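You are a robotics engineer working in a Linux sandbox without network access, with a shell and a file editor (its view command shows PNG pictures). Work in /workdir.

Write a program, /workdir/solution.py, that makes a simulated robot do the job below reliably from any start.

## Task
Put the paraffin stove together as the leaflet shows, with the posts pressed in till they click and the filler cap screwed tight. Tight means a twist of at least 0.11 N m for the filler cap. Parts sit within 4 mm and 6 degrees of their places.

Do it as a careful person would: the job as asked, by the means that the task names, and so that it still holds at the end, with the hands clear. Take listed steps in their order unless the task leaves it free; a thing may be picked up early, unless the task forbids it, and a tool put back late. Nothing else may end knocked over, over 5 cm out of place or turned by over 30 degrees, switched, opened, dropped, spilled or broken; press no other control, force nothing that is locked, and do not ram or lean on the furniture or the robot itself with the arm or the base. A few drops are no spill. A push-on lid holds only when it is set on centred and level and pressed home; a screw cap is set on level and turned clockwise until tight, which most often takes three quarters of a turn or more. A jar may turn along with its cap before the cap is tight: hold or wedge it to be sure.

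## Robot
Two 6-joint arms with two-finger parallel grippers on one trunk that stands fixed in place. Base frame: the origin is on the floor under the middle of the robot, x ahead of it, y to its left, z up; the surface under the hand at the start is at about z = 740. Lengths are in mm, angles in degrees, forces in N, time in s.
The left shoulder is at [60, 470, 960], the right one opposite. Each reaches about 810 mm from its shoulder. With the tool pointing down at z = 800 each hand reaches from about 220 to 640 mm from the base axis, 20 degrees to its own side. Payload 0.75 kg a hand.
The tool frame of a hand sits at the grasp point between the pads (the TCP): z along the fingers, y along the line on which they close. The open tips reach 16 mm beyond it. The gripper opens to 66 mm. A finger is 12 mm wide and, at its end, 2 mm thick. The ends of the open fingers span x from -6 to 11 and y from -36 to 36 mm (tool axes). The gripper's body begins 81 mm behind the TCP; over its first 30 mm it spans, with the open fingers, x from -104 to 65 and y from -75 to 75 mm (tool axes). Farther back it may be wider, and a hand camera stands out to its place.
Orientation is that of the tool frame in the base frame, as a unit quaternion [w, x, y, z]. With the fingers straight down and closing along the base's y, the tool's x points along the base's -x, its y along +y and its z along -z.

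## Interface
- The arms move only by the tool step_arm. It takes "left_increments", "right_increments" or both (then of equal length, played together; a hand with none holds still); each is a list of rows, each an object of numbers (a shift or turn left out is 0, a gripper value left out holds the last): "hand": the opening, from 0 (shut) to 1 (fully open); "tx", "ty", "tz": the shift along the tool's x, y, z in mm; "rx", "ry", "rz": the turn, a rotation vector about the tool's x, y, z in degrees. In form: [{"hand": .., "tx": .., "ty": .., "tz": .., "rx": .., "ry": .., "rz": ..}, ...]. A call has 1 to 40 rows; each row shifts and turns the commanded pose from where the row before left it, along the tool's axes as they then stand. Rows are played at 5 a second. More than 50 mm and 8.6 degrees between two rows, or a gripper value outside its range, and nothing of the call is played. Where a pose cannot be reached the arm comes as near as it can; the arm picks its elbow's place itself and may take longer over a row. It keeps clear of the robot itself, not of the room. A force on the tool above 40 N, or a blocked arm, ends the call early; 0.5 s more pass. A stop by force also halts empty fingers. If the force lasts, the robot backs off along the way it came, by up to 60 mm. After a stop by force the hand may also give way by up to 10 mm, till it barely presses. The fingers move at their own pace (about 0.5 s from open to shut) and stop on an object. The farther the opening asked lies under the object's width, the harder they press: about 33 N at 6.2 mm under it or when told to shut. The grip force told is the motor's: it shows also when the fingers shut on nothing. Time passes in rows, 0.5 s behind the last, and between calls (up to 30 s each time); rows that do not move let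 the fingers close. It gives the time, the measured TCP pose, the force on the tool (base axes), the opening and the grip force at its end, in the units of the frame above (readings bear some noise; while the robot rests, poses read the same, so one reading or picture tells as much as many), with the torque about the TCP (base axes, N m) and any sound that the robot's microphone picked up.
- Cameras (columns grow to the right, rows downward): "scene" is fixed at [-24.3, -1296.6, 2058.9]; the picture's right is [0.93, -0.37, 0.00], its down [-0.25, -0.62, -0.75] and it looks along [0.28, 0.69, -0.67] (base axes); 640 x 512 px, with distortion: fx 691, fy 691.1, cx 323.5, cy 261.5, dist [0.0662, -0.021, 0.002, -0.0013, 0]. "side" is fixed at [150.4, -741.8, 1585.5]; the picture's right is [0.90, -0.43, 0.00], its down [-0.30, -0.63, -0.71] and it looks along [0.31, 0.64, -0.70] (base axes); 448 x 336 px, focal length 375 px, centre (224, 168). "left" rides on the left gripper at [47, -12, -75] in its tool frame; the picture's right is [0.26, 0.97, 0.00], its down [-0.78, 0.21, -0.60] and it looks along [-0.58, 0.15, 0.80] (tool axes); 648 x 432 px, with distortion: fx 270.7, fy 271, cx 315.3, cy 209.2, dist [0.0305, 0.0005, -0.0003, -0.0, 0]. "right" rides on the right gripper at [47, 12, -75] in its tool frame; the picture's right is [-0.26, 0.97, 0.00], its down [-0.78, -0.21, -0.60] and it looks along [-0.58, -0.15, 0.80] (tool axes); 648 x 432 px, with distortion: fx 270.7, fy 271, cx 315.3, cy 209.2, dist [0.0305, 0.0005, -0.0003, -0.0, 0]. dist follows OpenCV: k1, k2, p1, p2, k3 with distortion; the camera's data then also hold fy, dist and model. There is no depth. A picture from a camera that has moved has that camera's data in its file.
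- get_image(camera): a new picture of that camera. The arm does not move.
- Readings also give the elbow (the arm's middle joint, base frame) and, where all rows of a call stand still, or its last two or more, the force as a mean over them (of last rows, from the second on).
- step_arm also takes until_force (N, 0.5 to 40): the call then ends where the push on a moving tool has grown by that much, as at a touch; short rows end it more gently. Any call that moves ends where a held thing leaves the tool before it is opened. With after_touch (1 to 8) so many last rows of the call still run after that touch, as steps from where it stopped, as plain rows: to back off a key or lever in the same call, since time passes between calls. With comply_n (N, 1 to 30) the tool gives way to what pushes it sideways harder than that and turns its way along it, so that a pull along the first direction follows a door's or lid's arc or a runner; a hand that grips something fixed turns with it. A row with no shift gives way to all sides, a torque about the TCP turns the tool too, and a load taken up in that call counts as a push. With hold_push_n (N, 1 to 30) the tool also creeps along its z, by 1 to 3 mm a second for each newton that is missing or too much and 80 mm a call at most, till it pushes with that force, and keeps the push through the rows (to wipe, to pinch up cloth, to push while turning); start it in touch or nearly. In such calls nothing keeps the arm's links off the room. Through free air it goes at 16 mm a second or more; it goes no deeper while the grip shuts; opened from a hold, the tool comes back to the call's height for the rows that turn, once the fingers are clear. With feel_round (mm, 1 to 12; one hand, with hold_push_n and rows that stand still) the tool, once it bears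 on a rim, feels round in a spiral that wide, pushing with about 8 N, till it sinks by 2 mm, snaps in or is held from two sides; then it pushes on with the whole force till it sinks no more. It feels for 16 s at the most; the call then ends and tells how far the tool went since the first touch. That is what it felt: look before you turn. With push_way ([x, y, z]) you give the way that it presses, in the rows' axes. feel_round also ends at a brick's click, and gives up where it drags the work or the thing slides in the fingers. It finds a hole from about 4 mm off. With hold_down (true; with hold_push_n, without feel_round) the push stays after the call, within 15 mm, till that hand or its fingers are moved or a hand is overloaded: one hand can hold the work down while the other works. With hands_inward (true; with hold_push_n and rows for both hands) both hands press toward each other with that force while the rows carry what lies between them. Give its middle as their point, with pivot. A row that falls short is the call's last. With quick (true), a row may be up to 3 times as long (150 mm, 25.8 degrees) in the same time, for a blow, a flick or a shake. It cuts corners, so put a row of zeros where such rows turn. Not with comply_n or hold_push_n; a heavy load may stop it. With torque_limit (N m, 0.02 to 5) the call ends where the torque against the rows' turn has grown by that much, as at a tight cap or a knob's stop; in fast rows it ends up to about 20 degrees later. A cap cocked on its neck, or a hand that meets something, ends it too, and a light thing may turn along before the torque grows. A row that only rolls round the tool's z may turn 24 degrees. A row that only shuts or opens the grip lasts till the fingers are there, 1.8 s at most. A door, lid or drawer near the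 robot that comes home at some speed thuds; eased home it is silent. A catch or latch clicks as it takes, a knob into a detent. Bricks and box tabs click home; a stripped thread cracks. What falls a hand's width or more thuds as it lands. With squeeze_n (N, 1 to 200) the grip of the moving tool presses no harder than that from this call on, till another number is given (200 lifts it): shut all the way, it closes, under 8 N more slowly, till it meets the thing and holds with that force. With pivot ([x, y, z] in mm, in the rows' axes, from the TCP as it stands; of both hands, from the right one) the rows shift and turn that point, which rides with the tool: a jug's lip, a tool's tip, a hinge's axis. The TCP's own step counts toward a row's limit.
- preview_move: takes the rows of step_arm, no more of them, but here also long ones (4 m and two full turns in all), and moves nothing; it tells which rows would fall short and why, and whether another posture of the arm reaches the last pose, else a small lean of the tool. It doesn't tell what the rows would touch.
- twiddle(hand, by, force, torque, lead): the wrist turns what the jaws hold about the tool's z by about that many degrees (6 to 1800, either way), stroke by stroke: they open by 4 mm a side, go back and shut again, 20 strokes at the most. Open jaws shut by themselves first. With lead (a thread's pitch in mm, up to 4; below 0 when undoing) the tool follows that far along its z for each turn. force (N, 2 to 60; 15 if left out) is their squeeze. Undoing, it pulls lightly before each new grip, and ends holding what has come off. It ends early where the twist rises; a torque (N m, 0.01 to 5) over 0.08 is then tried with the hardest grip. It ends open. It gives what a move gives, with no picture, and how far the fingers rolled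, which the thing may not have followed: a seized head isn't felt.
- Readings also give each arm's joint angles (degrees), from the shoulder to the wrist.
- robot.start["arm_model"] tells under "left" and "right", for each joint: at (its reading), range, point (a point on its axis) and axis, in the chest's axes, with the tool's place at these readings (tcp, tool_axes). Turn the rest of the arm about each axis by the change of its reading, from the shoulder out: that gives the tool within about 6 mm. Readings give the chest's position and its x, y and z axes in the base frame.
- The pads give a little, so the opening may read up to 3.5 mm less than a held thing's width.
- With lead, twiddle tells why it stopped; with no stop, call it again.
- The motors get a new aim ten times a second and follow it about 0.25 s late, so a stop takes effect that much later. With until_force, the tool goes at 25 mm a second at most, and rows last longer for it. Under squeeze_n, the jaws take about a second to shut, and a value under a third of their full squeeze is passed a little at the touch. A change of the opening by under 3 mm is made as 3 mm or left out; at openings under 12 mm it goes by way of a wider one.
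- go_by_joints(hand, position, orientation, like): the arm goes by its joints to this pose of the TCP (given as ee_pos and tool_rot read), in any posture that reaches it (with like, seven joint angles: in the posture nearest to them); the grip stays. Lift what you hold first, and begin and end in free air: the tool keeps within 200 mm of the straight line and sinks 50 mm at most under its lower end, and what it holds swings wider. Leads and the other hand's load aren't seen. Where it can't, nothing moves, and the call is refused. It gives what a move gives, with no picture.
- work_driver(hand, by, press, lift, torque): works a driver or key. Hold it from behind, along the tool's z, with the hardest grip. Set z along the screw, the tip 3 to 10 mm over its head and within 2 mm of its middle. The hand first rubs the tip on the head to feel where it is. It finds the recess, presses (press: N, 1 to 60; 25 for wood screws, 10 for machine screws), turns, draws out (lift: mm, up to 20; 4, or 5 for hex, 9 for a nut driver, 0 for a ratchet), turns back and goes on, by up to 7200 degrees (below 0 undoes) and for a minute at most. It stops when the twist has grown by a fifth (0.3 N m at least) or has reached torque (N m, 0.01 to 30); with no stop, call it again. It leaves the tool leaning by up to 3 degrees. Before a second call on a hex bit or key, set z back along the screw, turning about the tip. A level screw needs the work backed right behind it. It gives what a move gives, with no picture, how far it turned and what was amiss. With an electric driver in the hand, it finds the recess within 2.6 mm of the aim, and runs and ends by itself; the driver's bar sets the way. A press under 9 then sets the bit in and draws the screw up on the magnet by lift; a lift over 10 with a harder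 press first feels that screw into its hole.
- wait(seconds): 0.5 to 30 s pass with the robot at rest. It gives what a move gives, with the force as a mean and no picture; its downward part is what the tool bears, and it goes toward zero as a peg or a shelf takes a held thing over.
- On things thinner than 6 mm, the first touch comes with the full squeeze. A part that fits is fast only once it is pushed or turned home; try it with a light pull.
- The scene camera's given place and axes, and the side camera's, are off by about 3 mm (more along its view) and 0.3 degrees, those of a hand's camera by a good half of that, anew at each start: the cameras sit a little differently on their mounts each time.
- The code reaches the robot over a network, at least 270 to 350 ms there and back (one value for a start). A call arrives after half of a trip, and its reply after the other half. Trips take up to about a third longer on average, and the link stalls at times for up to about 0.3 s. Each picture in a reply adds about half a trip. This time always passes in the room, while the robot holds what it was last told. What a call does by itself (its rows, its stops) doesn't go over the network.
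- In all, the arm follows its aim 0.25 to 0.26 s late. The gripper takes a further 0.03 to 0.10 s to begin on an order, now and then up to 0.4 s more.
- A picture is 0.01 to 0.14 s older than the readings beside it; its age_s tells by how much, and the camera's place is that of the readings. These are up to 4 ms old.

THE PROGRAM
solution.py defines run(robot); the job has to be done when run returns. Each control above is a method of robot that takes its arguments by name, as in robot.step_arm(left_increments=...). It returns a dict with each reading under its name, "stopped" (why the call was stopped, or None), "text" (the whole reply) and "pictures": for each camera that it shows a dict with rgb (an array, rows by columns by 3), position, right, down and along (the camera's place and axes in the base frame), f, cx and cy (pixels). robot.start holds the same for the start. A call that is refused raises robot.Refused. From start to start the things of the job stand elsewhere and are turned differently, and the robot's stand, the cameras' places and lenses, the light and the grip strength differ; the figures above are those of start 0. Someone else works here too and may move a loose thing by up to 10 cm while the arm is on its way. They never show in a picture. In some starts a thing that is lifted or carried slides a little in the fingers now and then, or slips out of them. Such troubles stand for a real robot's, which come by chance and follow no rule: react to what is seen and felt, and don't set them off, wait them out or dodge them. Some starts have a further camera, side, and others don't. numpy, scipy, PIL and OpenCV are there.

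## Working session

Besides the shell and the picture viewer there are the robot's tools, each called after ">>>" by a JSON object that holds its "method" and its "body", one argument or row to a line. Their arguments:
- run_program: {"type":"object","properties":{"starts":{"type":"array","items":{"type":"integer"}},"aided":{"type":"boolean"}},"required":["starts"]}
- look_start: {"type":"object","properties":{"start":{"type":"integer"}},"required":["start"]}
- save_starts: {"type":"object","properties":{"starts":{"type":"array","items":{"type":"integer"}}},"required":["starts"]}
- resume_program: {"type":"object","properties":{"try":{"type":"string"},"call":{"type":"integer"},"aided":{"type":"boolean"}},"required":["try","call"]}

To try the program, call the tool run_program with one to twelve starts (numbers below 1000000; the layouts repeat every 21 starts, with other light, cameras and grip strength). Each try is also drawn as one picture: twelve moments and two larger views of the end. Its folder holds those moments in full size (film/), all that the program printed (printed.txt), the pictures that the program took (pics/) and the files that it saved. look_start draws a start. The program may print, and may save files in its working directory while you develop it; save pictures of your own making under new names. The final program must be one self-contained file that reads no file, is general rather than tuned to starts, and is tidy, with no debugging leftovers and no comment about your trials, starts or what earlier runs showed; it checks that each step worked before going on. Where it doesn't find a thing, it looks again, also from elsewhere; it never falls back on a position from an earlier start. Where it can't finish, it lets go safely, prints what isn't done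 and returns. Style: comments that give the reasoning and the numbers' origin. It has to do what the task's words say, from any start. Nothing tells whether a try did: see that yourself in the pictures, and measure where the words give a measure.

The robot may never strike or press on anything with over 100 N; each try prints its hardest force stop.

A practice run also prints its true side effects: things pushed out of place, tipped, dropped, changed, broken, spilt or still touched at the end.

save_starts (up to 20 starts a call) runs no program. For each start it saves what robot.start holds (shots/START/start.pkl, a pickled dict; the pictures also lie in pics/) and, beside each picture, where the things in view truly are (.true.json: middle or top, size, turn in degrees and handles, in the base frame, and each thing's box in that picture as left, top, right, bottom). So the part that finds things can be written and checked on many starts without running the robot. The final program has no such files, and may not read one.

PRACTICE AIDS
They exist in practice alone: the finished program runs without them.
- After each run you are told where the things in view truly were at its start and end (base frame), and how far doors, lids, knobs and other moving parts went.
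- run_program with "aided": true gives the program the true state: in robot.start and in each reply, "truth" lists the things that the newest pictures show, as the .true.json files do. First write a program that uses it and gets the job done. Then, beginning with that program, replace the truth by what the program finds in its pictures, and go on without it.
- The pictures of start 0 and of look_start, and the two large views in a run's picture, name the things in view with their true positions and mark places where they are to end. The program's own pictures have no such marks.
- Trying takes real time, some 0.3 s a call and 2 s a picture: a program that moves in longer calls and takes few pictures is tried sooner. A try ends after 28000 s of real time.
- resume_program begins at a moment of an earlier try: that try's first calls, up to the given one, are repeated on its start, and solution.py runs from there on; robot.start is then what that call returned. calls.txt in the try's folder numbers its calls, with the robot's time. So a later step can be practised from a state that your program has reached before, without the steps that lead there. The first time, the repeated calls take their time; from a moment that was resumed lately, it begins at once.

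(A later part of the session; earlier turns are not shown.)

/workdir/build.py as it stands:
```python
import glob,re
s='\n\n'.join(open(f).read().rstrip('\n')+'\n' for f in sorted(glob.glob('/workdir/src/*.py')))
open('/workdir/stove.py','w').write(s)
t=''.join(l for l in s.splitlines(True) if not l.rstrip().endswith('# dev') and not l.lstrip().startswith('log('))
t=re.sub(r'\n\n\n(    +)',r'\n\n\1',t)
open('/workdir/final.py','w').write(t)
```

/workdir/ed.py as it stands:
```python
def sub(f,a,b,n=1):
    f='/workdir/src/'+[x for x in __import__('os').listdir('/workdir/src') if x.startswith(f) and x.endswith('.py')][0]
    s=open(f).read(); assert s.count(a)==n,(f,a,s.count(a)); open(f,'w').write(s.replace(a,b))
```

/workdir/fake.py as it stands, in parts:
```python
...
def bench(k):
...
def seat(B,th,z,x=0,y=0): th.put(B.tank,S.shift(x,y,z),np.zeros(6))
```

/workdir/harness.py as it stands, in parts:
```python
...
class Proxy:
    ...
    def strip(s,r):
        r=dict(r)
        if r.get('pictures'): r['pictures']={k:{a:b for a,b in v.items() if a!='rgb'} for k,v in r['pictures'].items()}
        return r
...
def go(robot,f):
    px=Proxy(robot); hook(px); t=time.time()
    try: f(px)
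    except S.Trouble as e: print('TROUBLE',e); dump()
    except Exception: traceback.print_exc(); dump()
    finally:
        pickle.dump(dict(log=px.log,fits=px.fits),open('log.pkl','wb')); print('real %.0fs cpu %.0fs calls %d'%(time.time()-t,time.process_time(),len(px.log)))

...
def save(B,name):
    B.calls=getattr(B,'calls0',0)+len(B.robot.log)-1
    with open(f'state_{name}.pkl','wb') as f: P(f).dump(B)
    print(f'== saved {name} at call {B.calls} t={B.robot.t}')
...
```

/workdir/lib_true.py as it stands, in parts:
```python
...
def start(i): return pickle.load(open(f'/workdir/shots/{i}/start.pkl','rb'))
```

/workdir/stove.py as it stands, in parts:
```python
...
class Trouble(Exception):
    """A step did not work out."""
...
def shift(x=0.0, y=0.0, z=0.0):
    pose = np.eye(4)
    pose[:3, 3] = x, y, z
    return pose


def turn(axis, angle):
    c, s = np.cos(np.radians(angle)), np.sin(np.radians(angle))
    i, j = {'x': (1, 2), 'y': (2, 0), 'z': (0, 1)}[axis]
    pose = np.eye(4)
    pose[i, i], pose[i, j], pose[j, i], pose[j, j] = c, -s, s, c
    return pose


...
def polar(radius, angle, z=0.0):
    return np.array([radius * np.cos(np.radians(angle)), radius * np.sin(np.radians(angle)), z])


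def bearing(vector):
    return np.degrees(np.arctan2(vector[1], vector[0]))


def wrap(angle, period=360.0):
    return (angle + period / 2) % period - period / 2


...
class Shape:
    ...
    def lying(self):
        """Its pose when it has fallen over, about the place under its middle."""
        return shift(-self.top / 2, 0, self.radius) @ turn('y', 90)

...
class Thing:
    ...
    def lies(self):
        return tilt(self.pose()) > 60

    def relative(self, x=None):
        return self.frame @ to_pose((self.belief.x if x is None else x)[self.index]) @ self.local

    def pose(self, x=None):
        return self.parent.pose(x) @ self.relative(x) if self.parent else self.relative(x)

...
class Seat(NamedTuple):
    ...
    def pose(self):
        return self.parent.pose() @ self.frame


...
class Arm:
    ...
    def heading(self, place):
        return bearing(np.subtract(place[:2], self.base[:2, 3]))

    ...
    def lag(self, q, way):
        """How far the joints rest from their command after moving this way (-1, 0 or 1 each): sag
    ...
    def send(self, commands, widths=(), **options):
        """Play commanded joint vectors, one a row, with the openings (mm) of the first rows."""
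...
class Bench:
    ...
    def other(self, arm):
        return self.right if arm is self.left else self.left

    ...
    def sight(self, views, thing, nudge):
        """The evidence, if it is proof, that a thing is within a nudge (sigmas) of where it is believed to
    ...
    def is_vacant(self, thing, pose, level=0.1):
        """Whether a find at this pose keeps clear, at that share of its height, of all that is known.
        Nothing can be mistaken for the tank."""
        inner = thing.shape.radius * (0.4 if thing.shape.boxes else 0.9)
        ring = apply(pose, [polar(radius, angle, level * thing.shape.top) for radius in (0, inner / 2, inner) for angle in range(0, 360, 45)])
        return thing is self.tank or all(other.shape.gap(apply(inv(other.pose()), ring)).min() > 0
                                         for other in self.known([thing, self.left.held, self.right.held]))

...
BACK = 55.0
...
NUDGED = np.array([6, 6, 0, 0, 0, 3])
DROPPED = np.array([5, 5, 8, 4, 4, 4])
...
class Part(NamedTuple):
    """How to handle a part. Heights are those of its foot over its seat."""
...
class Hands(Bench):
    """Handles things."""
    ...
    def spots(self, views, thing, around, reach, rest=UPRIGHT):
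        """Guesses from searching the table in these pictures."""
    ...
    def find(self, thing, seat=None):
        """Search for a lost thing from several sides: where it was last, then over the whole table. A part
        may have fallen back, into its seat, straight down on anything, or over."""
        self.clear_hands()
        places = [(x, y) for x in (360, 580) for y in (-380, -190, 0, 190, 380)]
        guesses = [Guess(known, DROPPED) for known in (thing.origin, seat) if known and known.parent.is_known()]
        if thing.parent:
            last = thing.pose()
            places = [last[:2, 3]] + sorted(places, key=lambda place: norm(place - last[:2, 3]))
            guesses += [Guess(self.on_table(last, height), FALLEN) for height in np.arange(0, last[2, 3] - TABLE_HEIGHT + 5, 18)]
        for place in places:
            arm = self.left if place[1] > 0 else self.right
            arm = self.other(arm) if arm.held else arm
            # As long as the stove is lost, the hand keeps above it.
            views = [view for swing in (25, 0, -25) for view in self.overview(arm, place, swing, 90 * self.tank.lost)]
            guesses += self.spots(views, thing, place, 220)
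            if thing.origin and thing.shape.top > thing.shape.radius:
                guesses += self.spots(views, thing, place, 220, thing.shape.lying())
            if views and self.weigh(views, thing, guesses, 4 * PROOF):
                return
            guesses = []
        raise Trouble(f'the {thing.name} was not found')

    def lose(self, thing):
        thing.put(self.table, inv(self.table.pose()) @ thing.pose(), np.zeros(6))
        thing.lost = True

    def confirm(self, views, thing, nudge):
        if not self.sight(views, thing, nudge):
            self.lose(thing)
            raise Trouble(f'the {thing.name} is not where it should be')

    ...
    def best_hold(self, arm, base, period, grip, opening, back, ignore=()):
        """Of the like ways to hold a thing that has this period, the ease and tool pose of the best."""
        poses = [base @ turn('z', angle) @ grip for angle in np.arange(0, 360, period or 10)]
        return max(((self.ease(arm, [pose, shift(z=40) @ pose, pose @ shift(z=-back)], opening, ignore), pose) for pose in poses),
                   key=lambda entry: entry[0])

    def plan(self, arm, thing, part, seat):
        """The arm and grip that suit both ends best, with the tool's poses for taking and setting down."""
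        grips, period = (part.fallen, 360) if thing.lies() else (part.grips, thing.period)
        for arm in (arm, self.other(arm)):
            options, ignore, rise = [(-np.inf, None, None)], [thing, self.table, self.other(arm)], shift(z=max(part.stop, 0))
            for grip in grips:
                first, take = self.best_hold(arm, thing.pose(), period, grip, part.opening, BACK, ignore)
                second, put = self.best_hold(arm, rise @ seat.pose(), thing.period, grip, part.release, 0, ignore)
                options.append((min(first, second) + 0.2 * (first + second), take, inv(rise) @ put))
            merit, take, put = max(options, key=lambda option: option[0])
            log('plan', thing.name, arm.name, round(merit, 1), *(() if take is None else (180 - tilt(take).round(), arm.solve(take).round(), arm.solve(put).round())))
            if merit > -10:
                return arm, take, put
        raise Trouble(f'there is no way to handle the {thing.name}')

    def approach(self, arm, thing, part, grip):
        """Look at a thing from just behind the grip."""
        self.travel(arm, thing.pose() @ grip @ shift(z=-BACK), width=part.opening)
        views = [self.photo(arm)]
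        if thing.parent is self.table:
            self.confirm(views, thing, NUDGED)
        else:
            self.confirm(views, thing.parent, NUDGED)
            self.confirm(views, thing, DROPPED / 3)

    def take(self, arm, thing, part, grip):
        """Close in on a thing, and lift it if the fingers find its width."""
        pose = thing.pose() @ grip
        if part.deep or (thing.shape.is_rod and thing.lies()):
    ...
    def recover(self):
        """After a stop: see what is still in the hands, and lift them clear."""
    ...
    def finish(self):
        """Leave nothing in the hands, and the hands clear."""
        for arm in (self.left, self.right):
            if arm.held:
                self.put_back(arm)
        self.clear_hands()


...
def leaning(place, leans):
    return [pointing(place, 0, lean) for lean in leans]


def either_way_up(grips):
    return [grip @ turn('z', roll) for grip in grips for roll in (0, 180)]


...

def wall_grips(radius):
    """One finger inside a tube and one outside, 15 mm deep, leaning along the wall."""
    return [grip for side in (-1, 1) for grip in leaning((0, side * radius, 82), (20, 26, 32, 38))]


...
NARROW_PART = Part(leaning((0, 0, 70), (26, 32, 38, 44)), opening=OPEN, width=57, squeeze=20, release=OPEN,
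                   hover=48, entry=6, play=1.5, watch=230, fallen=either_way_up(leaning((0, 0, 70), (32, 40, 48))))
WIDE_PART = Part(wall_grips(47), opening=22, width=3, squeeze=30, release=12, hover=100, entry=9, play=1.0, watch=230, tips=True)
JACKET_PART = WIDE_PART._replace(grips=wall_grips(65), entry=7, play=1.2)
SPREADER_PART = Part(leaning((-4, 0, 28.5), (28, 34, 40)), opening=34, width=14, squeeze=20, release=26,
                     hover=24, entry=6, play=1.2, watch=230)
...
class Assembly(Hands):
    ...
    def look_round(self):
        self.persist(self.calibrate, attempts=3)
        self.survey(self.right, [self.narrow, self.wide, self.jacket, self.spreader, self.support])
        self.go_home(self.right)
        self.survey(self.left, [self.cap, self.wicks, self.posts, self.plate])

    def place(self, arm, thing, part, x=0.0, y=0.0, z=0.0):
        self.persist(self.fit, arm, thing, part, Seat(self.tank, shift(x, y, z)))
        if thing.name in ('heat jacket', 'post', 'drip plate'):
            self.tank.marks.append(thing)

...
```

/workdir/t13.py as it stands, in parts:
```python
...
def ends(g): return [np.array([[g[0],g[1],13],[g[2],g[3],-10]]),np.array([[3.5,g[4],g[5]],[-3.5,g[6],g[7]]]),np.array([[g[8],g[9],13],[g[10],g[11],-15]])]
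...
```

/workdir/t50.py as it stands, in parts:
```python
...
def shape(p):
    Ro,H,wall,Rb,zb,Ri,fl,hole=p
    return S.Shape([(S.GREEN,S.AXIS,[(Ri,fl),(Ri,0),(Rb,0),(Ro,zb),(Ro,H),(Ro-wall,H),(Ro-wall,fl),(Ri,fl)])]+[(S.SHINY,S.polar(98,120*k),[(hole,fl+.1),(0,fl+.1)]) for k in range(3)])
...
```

View /workdir/v/a.png

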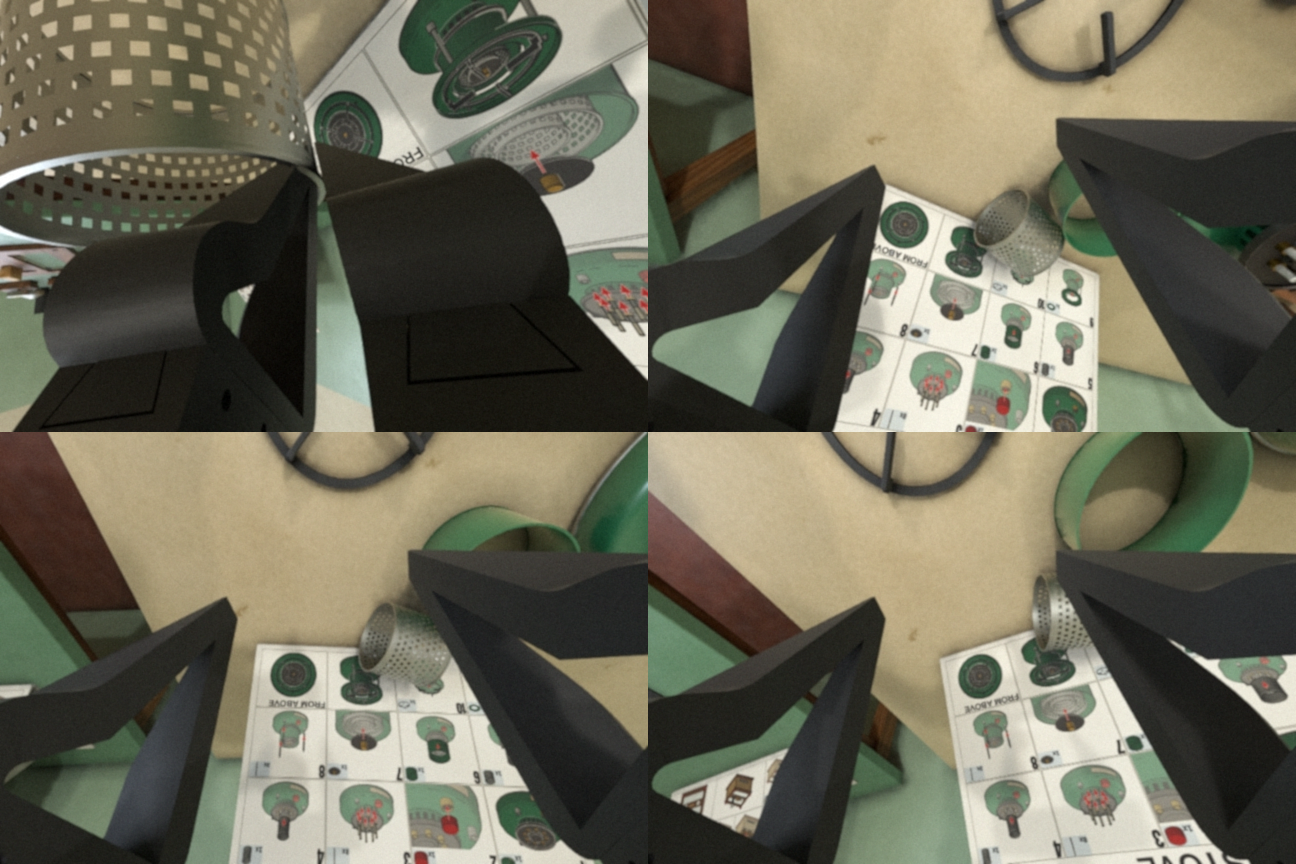

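```bash
cd /workdir && cat > t62.py <<'E'
from fake import *
import sys
S.log=lambda *a:None
rng=np.random.default_rng(int(sys.argv[1]))
FLIP=S.shift(z=80)@S.turn('x',180)
def wall(r,leans): return [g for side in (-1,1) for g in S.leaning((0,side*r,82),leans)]
LE=(30,38,46,54,62)
for name,grips,part in (('wide',S.either_way_up(wall(47,LE)),S.WIDE_PART),('jacket',S.either_way_up(wall(65,LE)),S.JACKET_PART),('narrow',S.either_way_up(S.leaning((0,0,70),LE)),S.NARROW_PART)):
  res=[]
  for k in range(int(sys.argv[1]),21,2):
    B=bench(k); th=getattr(B,name)
    for n in ('narrow','wide','jacket'):
        if n==name: break
        seat(B,getattr(B,n),92)
    origin=th.pose()
    for rep in range(2):
        for _ in range(300):
            p=S.shift(*S.polar(rng.uniform(0,130),rng.uniform(0,360)))@origin@S.turn('z',rng.uniform(0,360))
            if B.is_vacant(th,p) and p[0,3]-th.shape.radius>200 and p[0,3]<690: break
        th.put(B.table,S.inv(B.table.pose())@p,np.zeros(6),th.shape.lying())
        out=[]
        arm=B.right; ig=[th,B.table,B.other(arm)]
        P={}
        for gi,g in enumerate(grips):
            P[gi]=(B.best_hold(arm,B.tank.pose()@S.shift(z=92),0,g,part.release,0,ig)[0], B.best_hold(arm,origin,0,g,part.release,0,ig)[0]) if False else None
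        local=th.local; T=[]
        for fl in (np.eye(4),FLIP):
            th.local=local@fl
            for gi,g in enumerate(grips):
                e=B.best_hold(arm,th.pose(),360,g,part.opening,S.BACK,ig)[0]
                if e>-12: T.append((e,gi))
        T.sort(reverse=True); best=[(-99,0),(-99,0)]
        th.lost=True
        for e,gi in T[:12]:
            for j,base in enumerate((B.tank.pose()@S.shift(z=92),origin)):
                if e>best[j][0]:
                    e2=B.best_hold(arm,base,0,grips[gi],part.release,0,ig)[0]
                    best[j]=max(best[j],(round(min(e,e2),1),LE[gi//2%5]*(-1)**gi))
        th.lost=False
        print(name,k,p[:2,3],'axis',round(S.wrap(S.bearing(p[:,0])-arm.heading(p[:3,3]),180)),'take',round(T[0][0],1) if T else None,'direct',*best[0],'via',*best[1],flush=True)
E
(timeout 550 python3 t62.py 0 > /tmp/d0.txt 2>&1 & timeout 550 python3 t62.py 1 > /tmp/d1.txt 2>&1; wait); cat /tmp/d0.txt /tmp/d1.txt | sort -k1,1 -k2,2n | cut -c1-220
```

```text
jacket 0 [ 655.5 -189.2] axis 49 take 8.7 direct -0.6 46 via 8.5 -54
jacket 0 [ 662.1 -200.1] axis 71 take 6.3 direct -0.6 46 via 6.3 62
jacket 1 [ 562.5 -202.8] axis 33 take 9.5 direct 0.7 38 via 8.5 -54
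jacket 1 [ 644.9 -270.8] axis -51 take 9.0 direct 0.7 38 via 8.5 -62
jacket 2 [ 438.9 -183.6] axis -44 take 9.3 direct -0.5 46 via 8.5 -62
jacket 2 [ 564.1 -200.3] axis 21 take 9.8 direct -0.7 46 via 8.6 -54
jacket 3 [ 567.7 -220.7] axis -45 take 8.8 direct -0.5 46 via 8.3 -62
jacket 3 [ 663.8 -147.5] axis -6 take 10.7 direct -0.4 46 via 8.5 -54
jacket 4 [ 506.4 -177.3] axis 35 take 9.2 direct 0.3 38 via 8.3 -62
jacket 4 [ 664.4 -250.2] axis -11 take 11.5 direct 0.4 38 via 8.5 -54
jacket 5 [ 527.9 -194.9] axis -11 take 9.3 direct -0.2 46 via 8.7 -62
jacket 5 [ 582. -129.] axis 14 take 10.2 direct 0.0 38 via 8.9 -54
jacket 6 [ 555.3 -209.6] axis 67 take 9.0 direct 0.2 38 via 8.5 -62
jacket 6 [ 555.4 -211.2] axis -77 take 9.3 direct 0.5 38 via 8.8 38
jacket 7 [ 558.8 -202.2] axis 19 take 9.8 direct -0.5 46 via 8.4 -62
jacket 7 [ 567.9 -191.2] axis 33 take 9.4 direct -0.5 46 via 8.5 -54
jacket 8 [ 471.8 -204.9] axis 5 take 7.9 direct -2.7 54 via 7.9 -62
jacket 8 [ 574.7 -204.2] axis 60 take 8.8 direct -0.7 46 via 8.3 -62
jacket 9 [ 497.4 -270.6] axis 39 take 8.8 direct 0.6 38 via 8.4 -62
jacket 9 [ 508.2 -205. ] axis -52 take 8.9 direct 0.6 38 via 8.4 -62
jacket 10 [ 569.5 -184. ] axis 35 take 9.3 direct -0.8 46 via 8.1 -54
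jacket 10 [ 605.9 -130. ] axis -48 take 9.3 direct -0.8 46 via 8.1 -54
jacket 11 [ 540.5 -203.5] axis -31 take 9.3 direct -0.7 46 via 8.7 -62
jacket 11 [ 603.7 -147.4] axis 8 take 11.8 direct -0.7 46 via 8.8 -54
jacket 12 [ 513.9 -205.3] axis 89 take 9.7 direct -0.1 38 via 9.0 30
jacket 12 [ 568.3 -234.8] axis -59 take 8.8 direct -0.1 38 via 8.5 -62
jacket 13 [ 535.1 -253.1] axis 42 take 9.0 direct -0.6 46 via 8.4 -62
jacket 13 [ 603.7 -270.5] axis -37 take 9.2 direct -0.6 46 via 8.6 -54
jacket 14 [ 601.6 -235.3] axis 71 take 9.1 direct -0.2 38 via 8.5 38
jacket 14 [ 601.7 -269.9] axis -69 take 9.1 direct -0.4 38 via 8.5 -62
jacket 15 [ 498.  -196.9] axis 11 take 8.5 direct -2.7 54 via 8.5 -62
jacket 15 [ 547.1 -198.3] axis -16 take 9.9 direct -0.4 46 via 8.7 -62
jacket 16 [ 475.8 -139.8] axis -18 take 9.5 direct -0.8 46 via 8.4 -62
jacket 16 [ 567.1 -193. ] axis 82 take 9.4 direct -0.8 46 via 8.4 38
jacket 17 [ 532.2 -139.3] axis -89 take 8.8 direct 0.3 38 via 7.8 -62
jacket 17 [ 567.5 -301.8] axis 4 take 9.2 direct -3.2 -54 via 8.4 -62
jacket 18 [ 560.3 -207.7] axis 44 take 8.8 direct 0.4 38 via 8.5 -62
jacket 18 [ 651.8 -125.3] axis 18 take 9.9 direct 0.4 38 via 8.6 -54
jacket 19 [ 563.4 -276.2] axis -2 take 9.1 direct -3.7 -62 via 8.6 -62
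jacket 19 [ 563.7 -150.2] axis -72 take 9.1 direct -0.3 38 via 8.6 -62
jacket 20 [ 540.  -155.2] axis 7 take 10.3 direct -0.3 46 via 8.5 -62
jacket 20 [ 607.9 -204.4] axis -17 take 10.3 direct -0.3 38 via 8.6 -54
narrow 0 [ 270.7 -168.7] axis -25 take 9.4 direct 6.5 62 via 7.2 62
narrow 0 [332.9 -42.6] axis -86 take -1.5 direct -1.5 -62 via -1.5 -62
narrow 1 [ 406.9 -142.7] axis -58 take 8.8 direct 7.4 -54 via 8.2 -62
narrow 1 [323.8 -85.3] axis -47 take -9.5 direct -9.5 -62 via -9.5 -62
narrow 2 [ 466.7 -270.7] axis -38 take -0.2 direct -0.2 54 via -0.2 54
narrow 2 [ 480.7 -128.9] axis 62 take None direct -99 0 via -99 0
narrow 3 [ 288.8 -135.2] axis 41 take 6.7 direct 6.4 62 via 6.7 62
narrow 3 [232.7  10.7] axis 10 take None direct -99 0 via -99 0
narrow 4 [ 361.9 -230. ] axis 19 take 1.6 direct 1.6 62 via 1.6 62
narrow 4 [ 410.6 -206.5] axis -76 take 9.3 direct 9.0 46 via 8.1 -62
narrow 5 [ 376.2 -135.5] axis 33 take -2.4 direct -2.4 54 via -2.4 54
narrow 5 [ 434.1 -161.9] axis -25 take 6.4 direct 6.4 -62 via 6.4 -62
narrow 6 [ 393.4 -131.1] axis 67 take -2.6 direct -2.6 62 via -2.6 62
narrow 6 [ 401.6 -146. ] axis -46 take 8.4 direct 7.1 -62 via 8.1 -62
narrow 7 [ 352.4 -190.2] axis 72 take 9.2 direct 8.7 46 via 7.9 -62
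narrow 7 [ 372.5 -225.3] axis 29 take 11.2 direct 6.3 62 via 7.2 62
narrow 8 [ 299.2 -125.3] axis -10 take -4.2 direct -4.2 62 via -4.2 62
narrow 8 [ 419.6 -140.9] axis -13 take 5.5 direct 5.5 -62 via 5.5 -62
narrow 9 [ 419.2 -232.9] axis -49 take 0.3 direct 0.3 54 via 0.3 54
narrow 9 [ 455.1 -170.4] axis 4 take None direct -99 0 via -99 0
narrow 10 [ 359.6 -157.2] axis -82 take 9.8 direct 9.6 46 via 8.2 -62
narrow 10 [405.7 -79.3] axis -68 take 3.5 direct 3.5 -46 via 3.5 -46
narrow 11 [ 301.2 -106. ] axis 39 take 9.7 direct 7.7 54 via 7.3 54
narrow 11 [257.7 -17.1] axis 11 take None direct -99 0 via -99 0
narrow 12 [ 378.4 -198.7] axis -56 take 7.7 direct 7.0 -62 via 7.7 -62
narrow 12 [ 412.1 -198.5] axis -16 take 0.5 direct 0.5 62 via 0.5 62
narrow 13 [ 406.9 -137.7] axis 59 take -2.7 direct -2.7 62 via -2.7 62
narrow 13 [ 417.  -202.7] axis 81 take 9.9 direct 9.6 46 via 8.3 -62
narrow 14 [263.1 -21.7] axis 29 take -7.0 direct -7.0 54 via -7.0 54
narrow 14 [376.9 -89. ] axis 53 take -1.0 direct -1.0 54 via -1.0 54
narrow 15 [ 415.6 -199.6] axis -38 take 4.2 direct 4.2 62 via 4.2 62
narrow 15 [ 417.5 -165.3] axis 63 take 3.1 direct 3.1 62 via 3.1 62
narrow 16 [ 403.8 -153.9] axis 41 take 8.3 direct 7.3 54 via 8.0 -62
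narrow 16 [ 473.8 -239.6] axis -76 take 0.8 direct 0.8 62 via 0.8 62
narrow 17 [ 398.7 -174.9] axis 86 take 9.7 direct 7.2 -62 via 8.3 -62
narrow 17 [ 437.3 -116.7] axis 4 take 7.6 direct 7.2 -62 via 7.6 -62
narrow 18 [ 455.7 -116.7] axis 11 take 7.3 direct 7.1 -62 via 7.3 -62
narrow 18 [369.1 -70.2] axis -44 take 8.4 direct 7.1 -62 via 8.4 -62
narrow 19 [ 401.  -173.3] axis -80 take 2.6 direct 2.6 54 via 2.6 54
narrow 19 [405.7 -80. ] axis 89 take -11.7 direct -11.7 -62 via -11.7 -62
narrow 20 [ 381.8 -190.4] axis -76 take 5.8 direct 5.8 62 via 5.8 62
narrow 20 [ 419.5 -160.6] axis 35 take 7.4 direct 7.3 54 via 7.3 54
wide 0 [ 537.9 -398.2] axis -69 take 10.2 direct 1.9 46 via 8.4 -62
wide 0 [ 548.8 -322. ] axis 56 take 8.9 direct 1.9 46 via 8.7 -62
wide 1 [ 536.1 -376.6] axis 67 take 9.1 direct 2.5 38 via 8.6 -62
wide 1 [ 599.3 -393.4] axis -72 take 8.5 direct 1.9 46 via 8.5 -62
wide 2 [ 593.9 -447.3] axis -87 take 9.6 direct 1.6 46 via 8.4 -62
wide 2 [ 654.  -312.7] axis -18 take 10.0 direct 1.8 46 via 8.8 -62
wide 3 [ 575.2 -381.6] axis 7 take 8.2 direct -0.4 54 via 8.2 -62
wide 3 [ 604.3 -296. ] axis 35 take 9.3 direct 1.8 46 via 8.7 -62
wide 4 [ 559.5 -353.8] axis 64 take 8.9 direct 2.3 38 via 8.4 38
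wide 4 [ 608.9 -389.3] axis 74 take 9.2 direct 2.3 38 via 8.5 38
wide 5 [ 508.7 -383.6] axis 51 take 8.8 direct 2.1 46 via 8.4 -62
wide 5 [ 543.  -360.6] axis -34 take 7.0 direct -1.0 54 via 7.0 -62
wide 6 [ 486.8 -494.2] axis -49 take 10.8 direct 2.1 46 via 8.3 -62
wide 6 [ 529.3 -391.2] axis -63 take 10.2 direct 2.1 46 via 8.1 -62
wide 7 [ 564.3 -462.5] axis -83 take 9.8 direct 1.8 46 via 8.4 38
wide 7 [ 603.2 -308.5] axis 56 take 8.7 direct 1.8 46 via 8.3 -62
wide 8 [ 508.1 -398.2] axis -1 take None direct -99 0 via -99 0
wide 8 [ 598.5 -418.4] axis 43 take 9.0 direct 1.5 46 via 8.9 -62
wide 9 [ 485.4 -429.8] axis 52 take 8.8 direct 2.5 38 via 8.3 -62
wide 9 [ 612.1 -319.4] axis -64 take 2.2 direct -2.2 62 via 2.2 62
wide 10 [ 519.5 -323.2] axis 20 take 7.4 direct -1.0 54 via 7.4 -62
wide 10 [ 565.4 -398.5] axis -8 take 7.2 direct -1.0 54 via 7.2 -62
wide 11 [ 515.9 -388.9] axis 70 take 9.2 direct 1.6 46 via 8.5 -62
wide 11 [ 515.9 -394.3] axis 33 take 8.3 direct 1.4 46 via 8.3 -62
wide 12 [ 575.2 -386.8] axis -88 take 9.7 direct 2.0 46 via 8.1 38
wide 12 [ 578.6 -329.6] axis 47 take 8.9 direct 2.0 46 via 8.8 -62
wide 13 [ 496.9 -391.5] axis -43 take 10.3 direct 1.7 46 via 8.2 -62
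wide 13 [ 571.1 -404.4] axis -65 take 9.0 direct 1.5 46 via 8.3 -62
wide 14 [ 614.7 -314.1] axis -61 take -7.4 direct -7.4 62 via -7.4 62
wide 14 [ 622.2 -373.2] axis 44 take 8.8 direct 2.0 46 via 8.5 -62
wide 15 [ 603.7 -347.8] axis 52 take 8.6 direct 1.9 46 via 8.2 -62
wide 15 [ 661.9 -438.4] axis -76 take 7.5 direct -1.1 -46 via 7.5 -62
wide 16 [ 564.6 -369.9] axis 64 take 8.9 direct 1.7 46 via 8.5 -62
wide 16 [ 628.9 -376.1] axis -88 take 7.7 direct 1.7 46 via 7.1 54
wide 17 [ 677.6 -334.4] axis -45 take 9.2 direct 2.3 38 via 8.1 -54
wide 17 [ 689.9 -416.4] axis 12 take 11.0 direct 1.7 46 via 8.1 -54
wide 18 [ 518.4 -378.8] axis -18 take 6.7 direct -1.0 54 via 6.7 -62
wide 18 [ 541.8 -404.9] axis 61 take 9.0 direct 2.2 38 via 8.6 -62
wide 19 [ 542.1 -411.5] axis 28 take 8.5 direct 1.6 46 via 8.5 -62
wide 19 [ 633.3 -288.4] axis 81 take 7.6 direct 1.8 46 via 7.2 54
wide 20 [ 525.8 -450.6] axis -13 take 6.0 direct -0.5 54 via 6.0 -62
wide 20 [ 621.9 -316.9] axis -20 take 8.9 direct -0.9 54 via 8.9 -62
```

```bash
cd /workdir && cp -r src src_044 && python3 - <<'E'
from ed import sub
sub('g','''        grips, period = (part.fallen, 360) if thing.lies() else (part.grips, thing.period)
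        for arm in (arm, self.other(arm)):
            options, ignore, rise = [(-np.inf, None, None)], [thing, self.table, self.other(arm)], shift(z=max(part.stop, 0))
            for grip in grips:
                first, take = self.best_hold(arm, thing.pose(), period, grip, part.opening, BACK, ignore)
                second, put = self.best_hold(arm, rise @ seat.pose(), thing.period, grip, part.release, 0, ignore)
                options.append((min(first, second) + 0.2 * (first + second), take, inv(rise) @ put))
            merit, take, put = max(options, key=lambda option: option[0])
''','''        grips, period, ends = part.grips, thing.period, [thing.local]
        if thing.lies():
            grips, period = part.fallen, 360
            if not thing.shape.is_rod:
                # A tube may be stood up on either end.
                ends.append(thing.local @ shift(z=thing.shape.top) @ turn('x', 180))
        for arm in (arm, self.other(arm)):
            options, ignore, rise = [(-np.inf, None, None, ends[0])], [thing, self.table, self.other(arm)], shift(z=max(part.stop, 0))
            for grip in grips:
                second, put = self.best_hold(arm, rise @ seat.pose(), thing.period, grip, part.release, 0, ignore)
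                for end in ends:
                    thing.local = end
                    first, take = self.best_hold(arm, thing.pose(), period, grip, part.opening, BACK, ignore)
                    options.append((min(first, second) + 0.2 * (first + second), take, inv(rise) @ put, end))
            merit, take, put, thing.local = max(options, key=lambda option: option[0])
''')
sub('g','''                return arm, take, put
        raise Trouble(f'there is no way''','''                return arm, take, put
        self.lose(thing)
        raise Trouble(f'there is no way''')
sub('g','''            self.confirm(views, thing, NUDGED)
        else:
            self.confirm(views, thing.parent, NUDGED)
            self.confirm(views, thing, DROPPED / 3)
''','''            self.confirm(views, thing, NUDGED)
        elif self.sight(views, thing.parent, NUDGED):
            self.confirm(views, thing, DROPPED / 3)
        elif not self.sight(views, thing, DROPPED / 3):
            # The fingers may hide what it stands on, but if it does not show either, both have been moved.
            self.lose(thing.parent)
            raise Trouble(f'the {thing.parent.name} is not where it should be')
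''')
sub('g','''            guesses += self.spots(views, thing, place, 220)
            if thing.origin and thing.shape.top > thing.shape.radius:''','''            if thing.origin and not self.tank.lost:
                self.sight(views, self.tank, NUDGED)
            guesses += self.spots(views, thing, place, 220)
            if thing.origin and thing.shape.top > thing.shape.radius:''')
sub('h','''def wall_grips(radius):
    """One finger inside a tube and one outside, 15 mm deep, leaning along the wall."""
    return [grip for side in (-1, 1) for grip in leaning((0, side * radius, 82), (20, 26, 32, 38))]
''','''def wall_grips(radius, leans=(20, 26, 32, 38)):
    """One finger inside a tube and one outside, 15 mm deep, leaning along the wall."""
    return [grip for side in (-1, 1) for grip in leaning((0, side * radius, 82), leans)]
''')
sub('h','fallen=either_way_up(leaning((0, 0, 70), (32, 40, 48))))','fallen=either_way_up(leaning((0, 0, 70), (38, 46, 54, 62))))')
sub('h','''WIDE_PART = Part(wall_grips(47), opening=22, width=3, squeeze=30, release=12, hover=100, entry=9, play=1.0, watch=230, tips=True)
JACKET_PART = WIDE_PART._replace(grips=wall_grips(65), entry=7, play=1.2)''','''WIDE_PART = Part(wall_grips(47), opening=22, width=3, squeeze=30, release=12, hover=100, entry=9, play=1.0, watch=230,
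                 fallen=either_way_up(wall_grips(47, (30, 38, 46, 54))), tips=True)
JACKET_PART = WIDE_PART._replace(grips=wall_grips(65), entry=7, play=1.2, fallen=either_way_up(wall_grips(65, (30, 38, 46, 54))))''')
E
python3 build.py
cat >> harness.py <<'E'

def inject(B,names,rng,span=(0.1,0.6)):
    """the named parts are let slip once each, somewhere on the first carry"""
    todo=set(names); t0=S.Hands.travel
    def travel(s,arm,goal,width=None,first=True):
        if arm.held and arm.held.name in todo:
            todo.discard(arm.held.name); f0=arm.follow
            def follow(path,width=None):
                del arm.follow
                k=max(2,int(len(path)*rng.uniform(*span))); path=path[:k+3]; o=arm.opening
                cmds=[q-arm.lag(q,0) for q in path]
                print('>> DROP',arm.held.name,'row',k,'at',(arm.pose(q=path[min(k,len(path)-1)])@arm.held.relative())[:3,3])
                arm.send(cmds+[cmds[-1]]*3,[None]*(len(cmds)-3)+[min(o+8,66),None,None,None,0])
                raise S.Trouble('not dropped?')
            arm.follow=follow
        return t0(s,arm,goal,width,first)
    S.Hands.travel=travel
E
cat > solution.py <<'E'
import sys; sys.path.insert(0,'/workdir')
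from harness import *
def f(robot):
    B=S.Assembly(robot); B.look_round(); save(B,'s0')
    inject(B,['narrow sleeve','wide sleeve','heat jacket','flame spreader'],np.random.default_rng(int(abs(robot.start['right_ee_pos'][0])*10)),(0.1,0.45))
    for th,part,z in ((B.narrow,S.NARROW_PART,0),(B.wide,S.WIDE_PART,0),(B.jacket,S.JACKET_PART,0),(B.spreader,S.SPREADER_PART,73)):
        try: B.place(B.right,th,part,z=S.DECK+z); print('>> OK',th.name)
        except S.Trouble as e:
            print('>> FAIL',th.name,e); B.recover(); B.finish()
        save(B,th.name[:4].strip())
def run(robot): go(robot,f)
E
```

```text
(no output)
```

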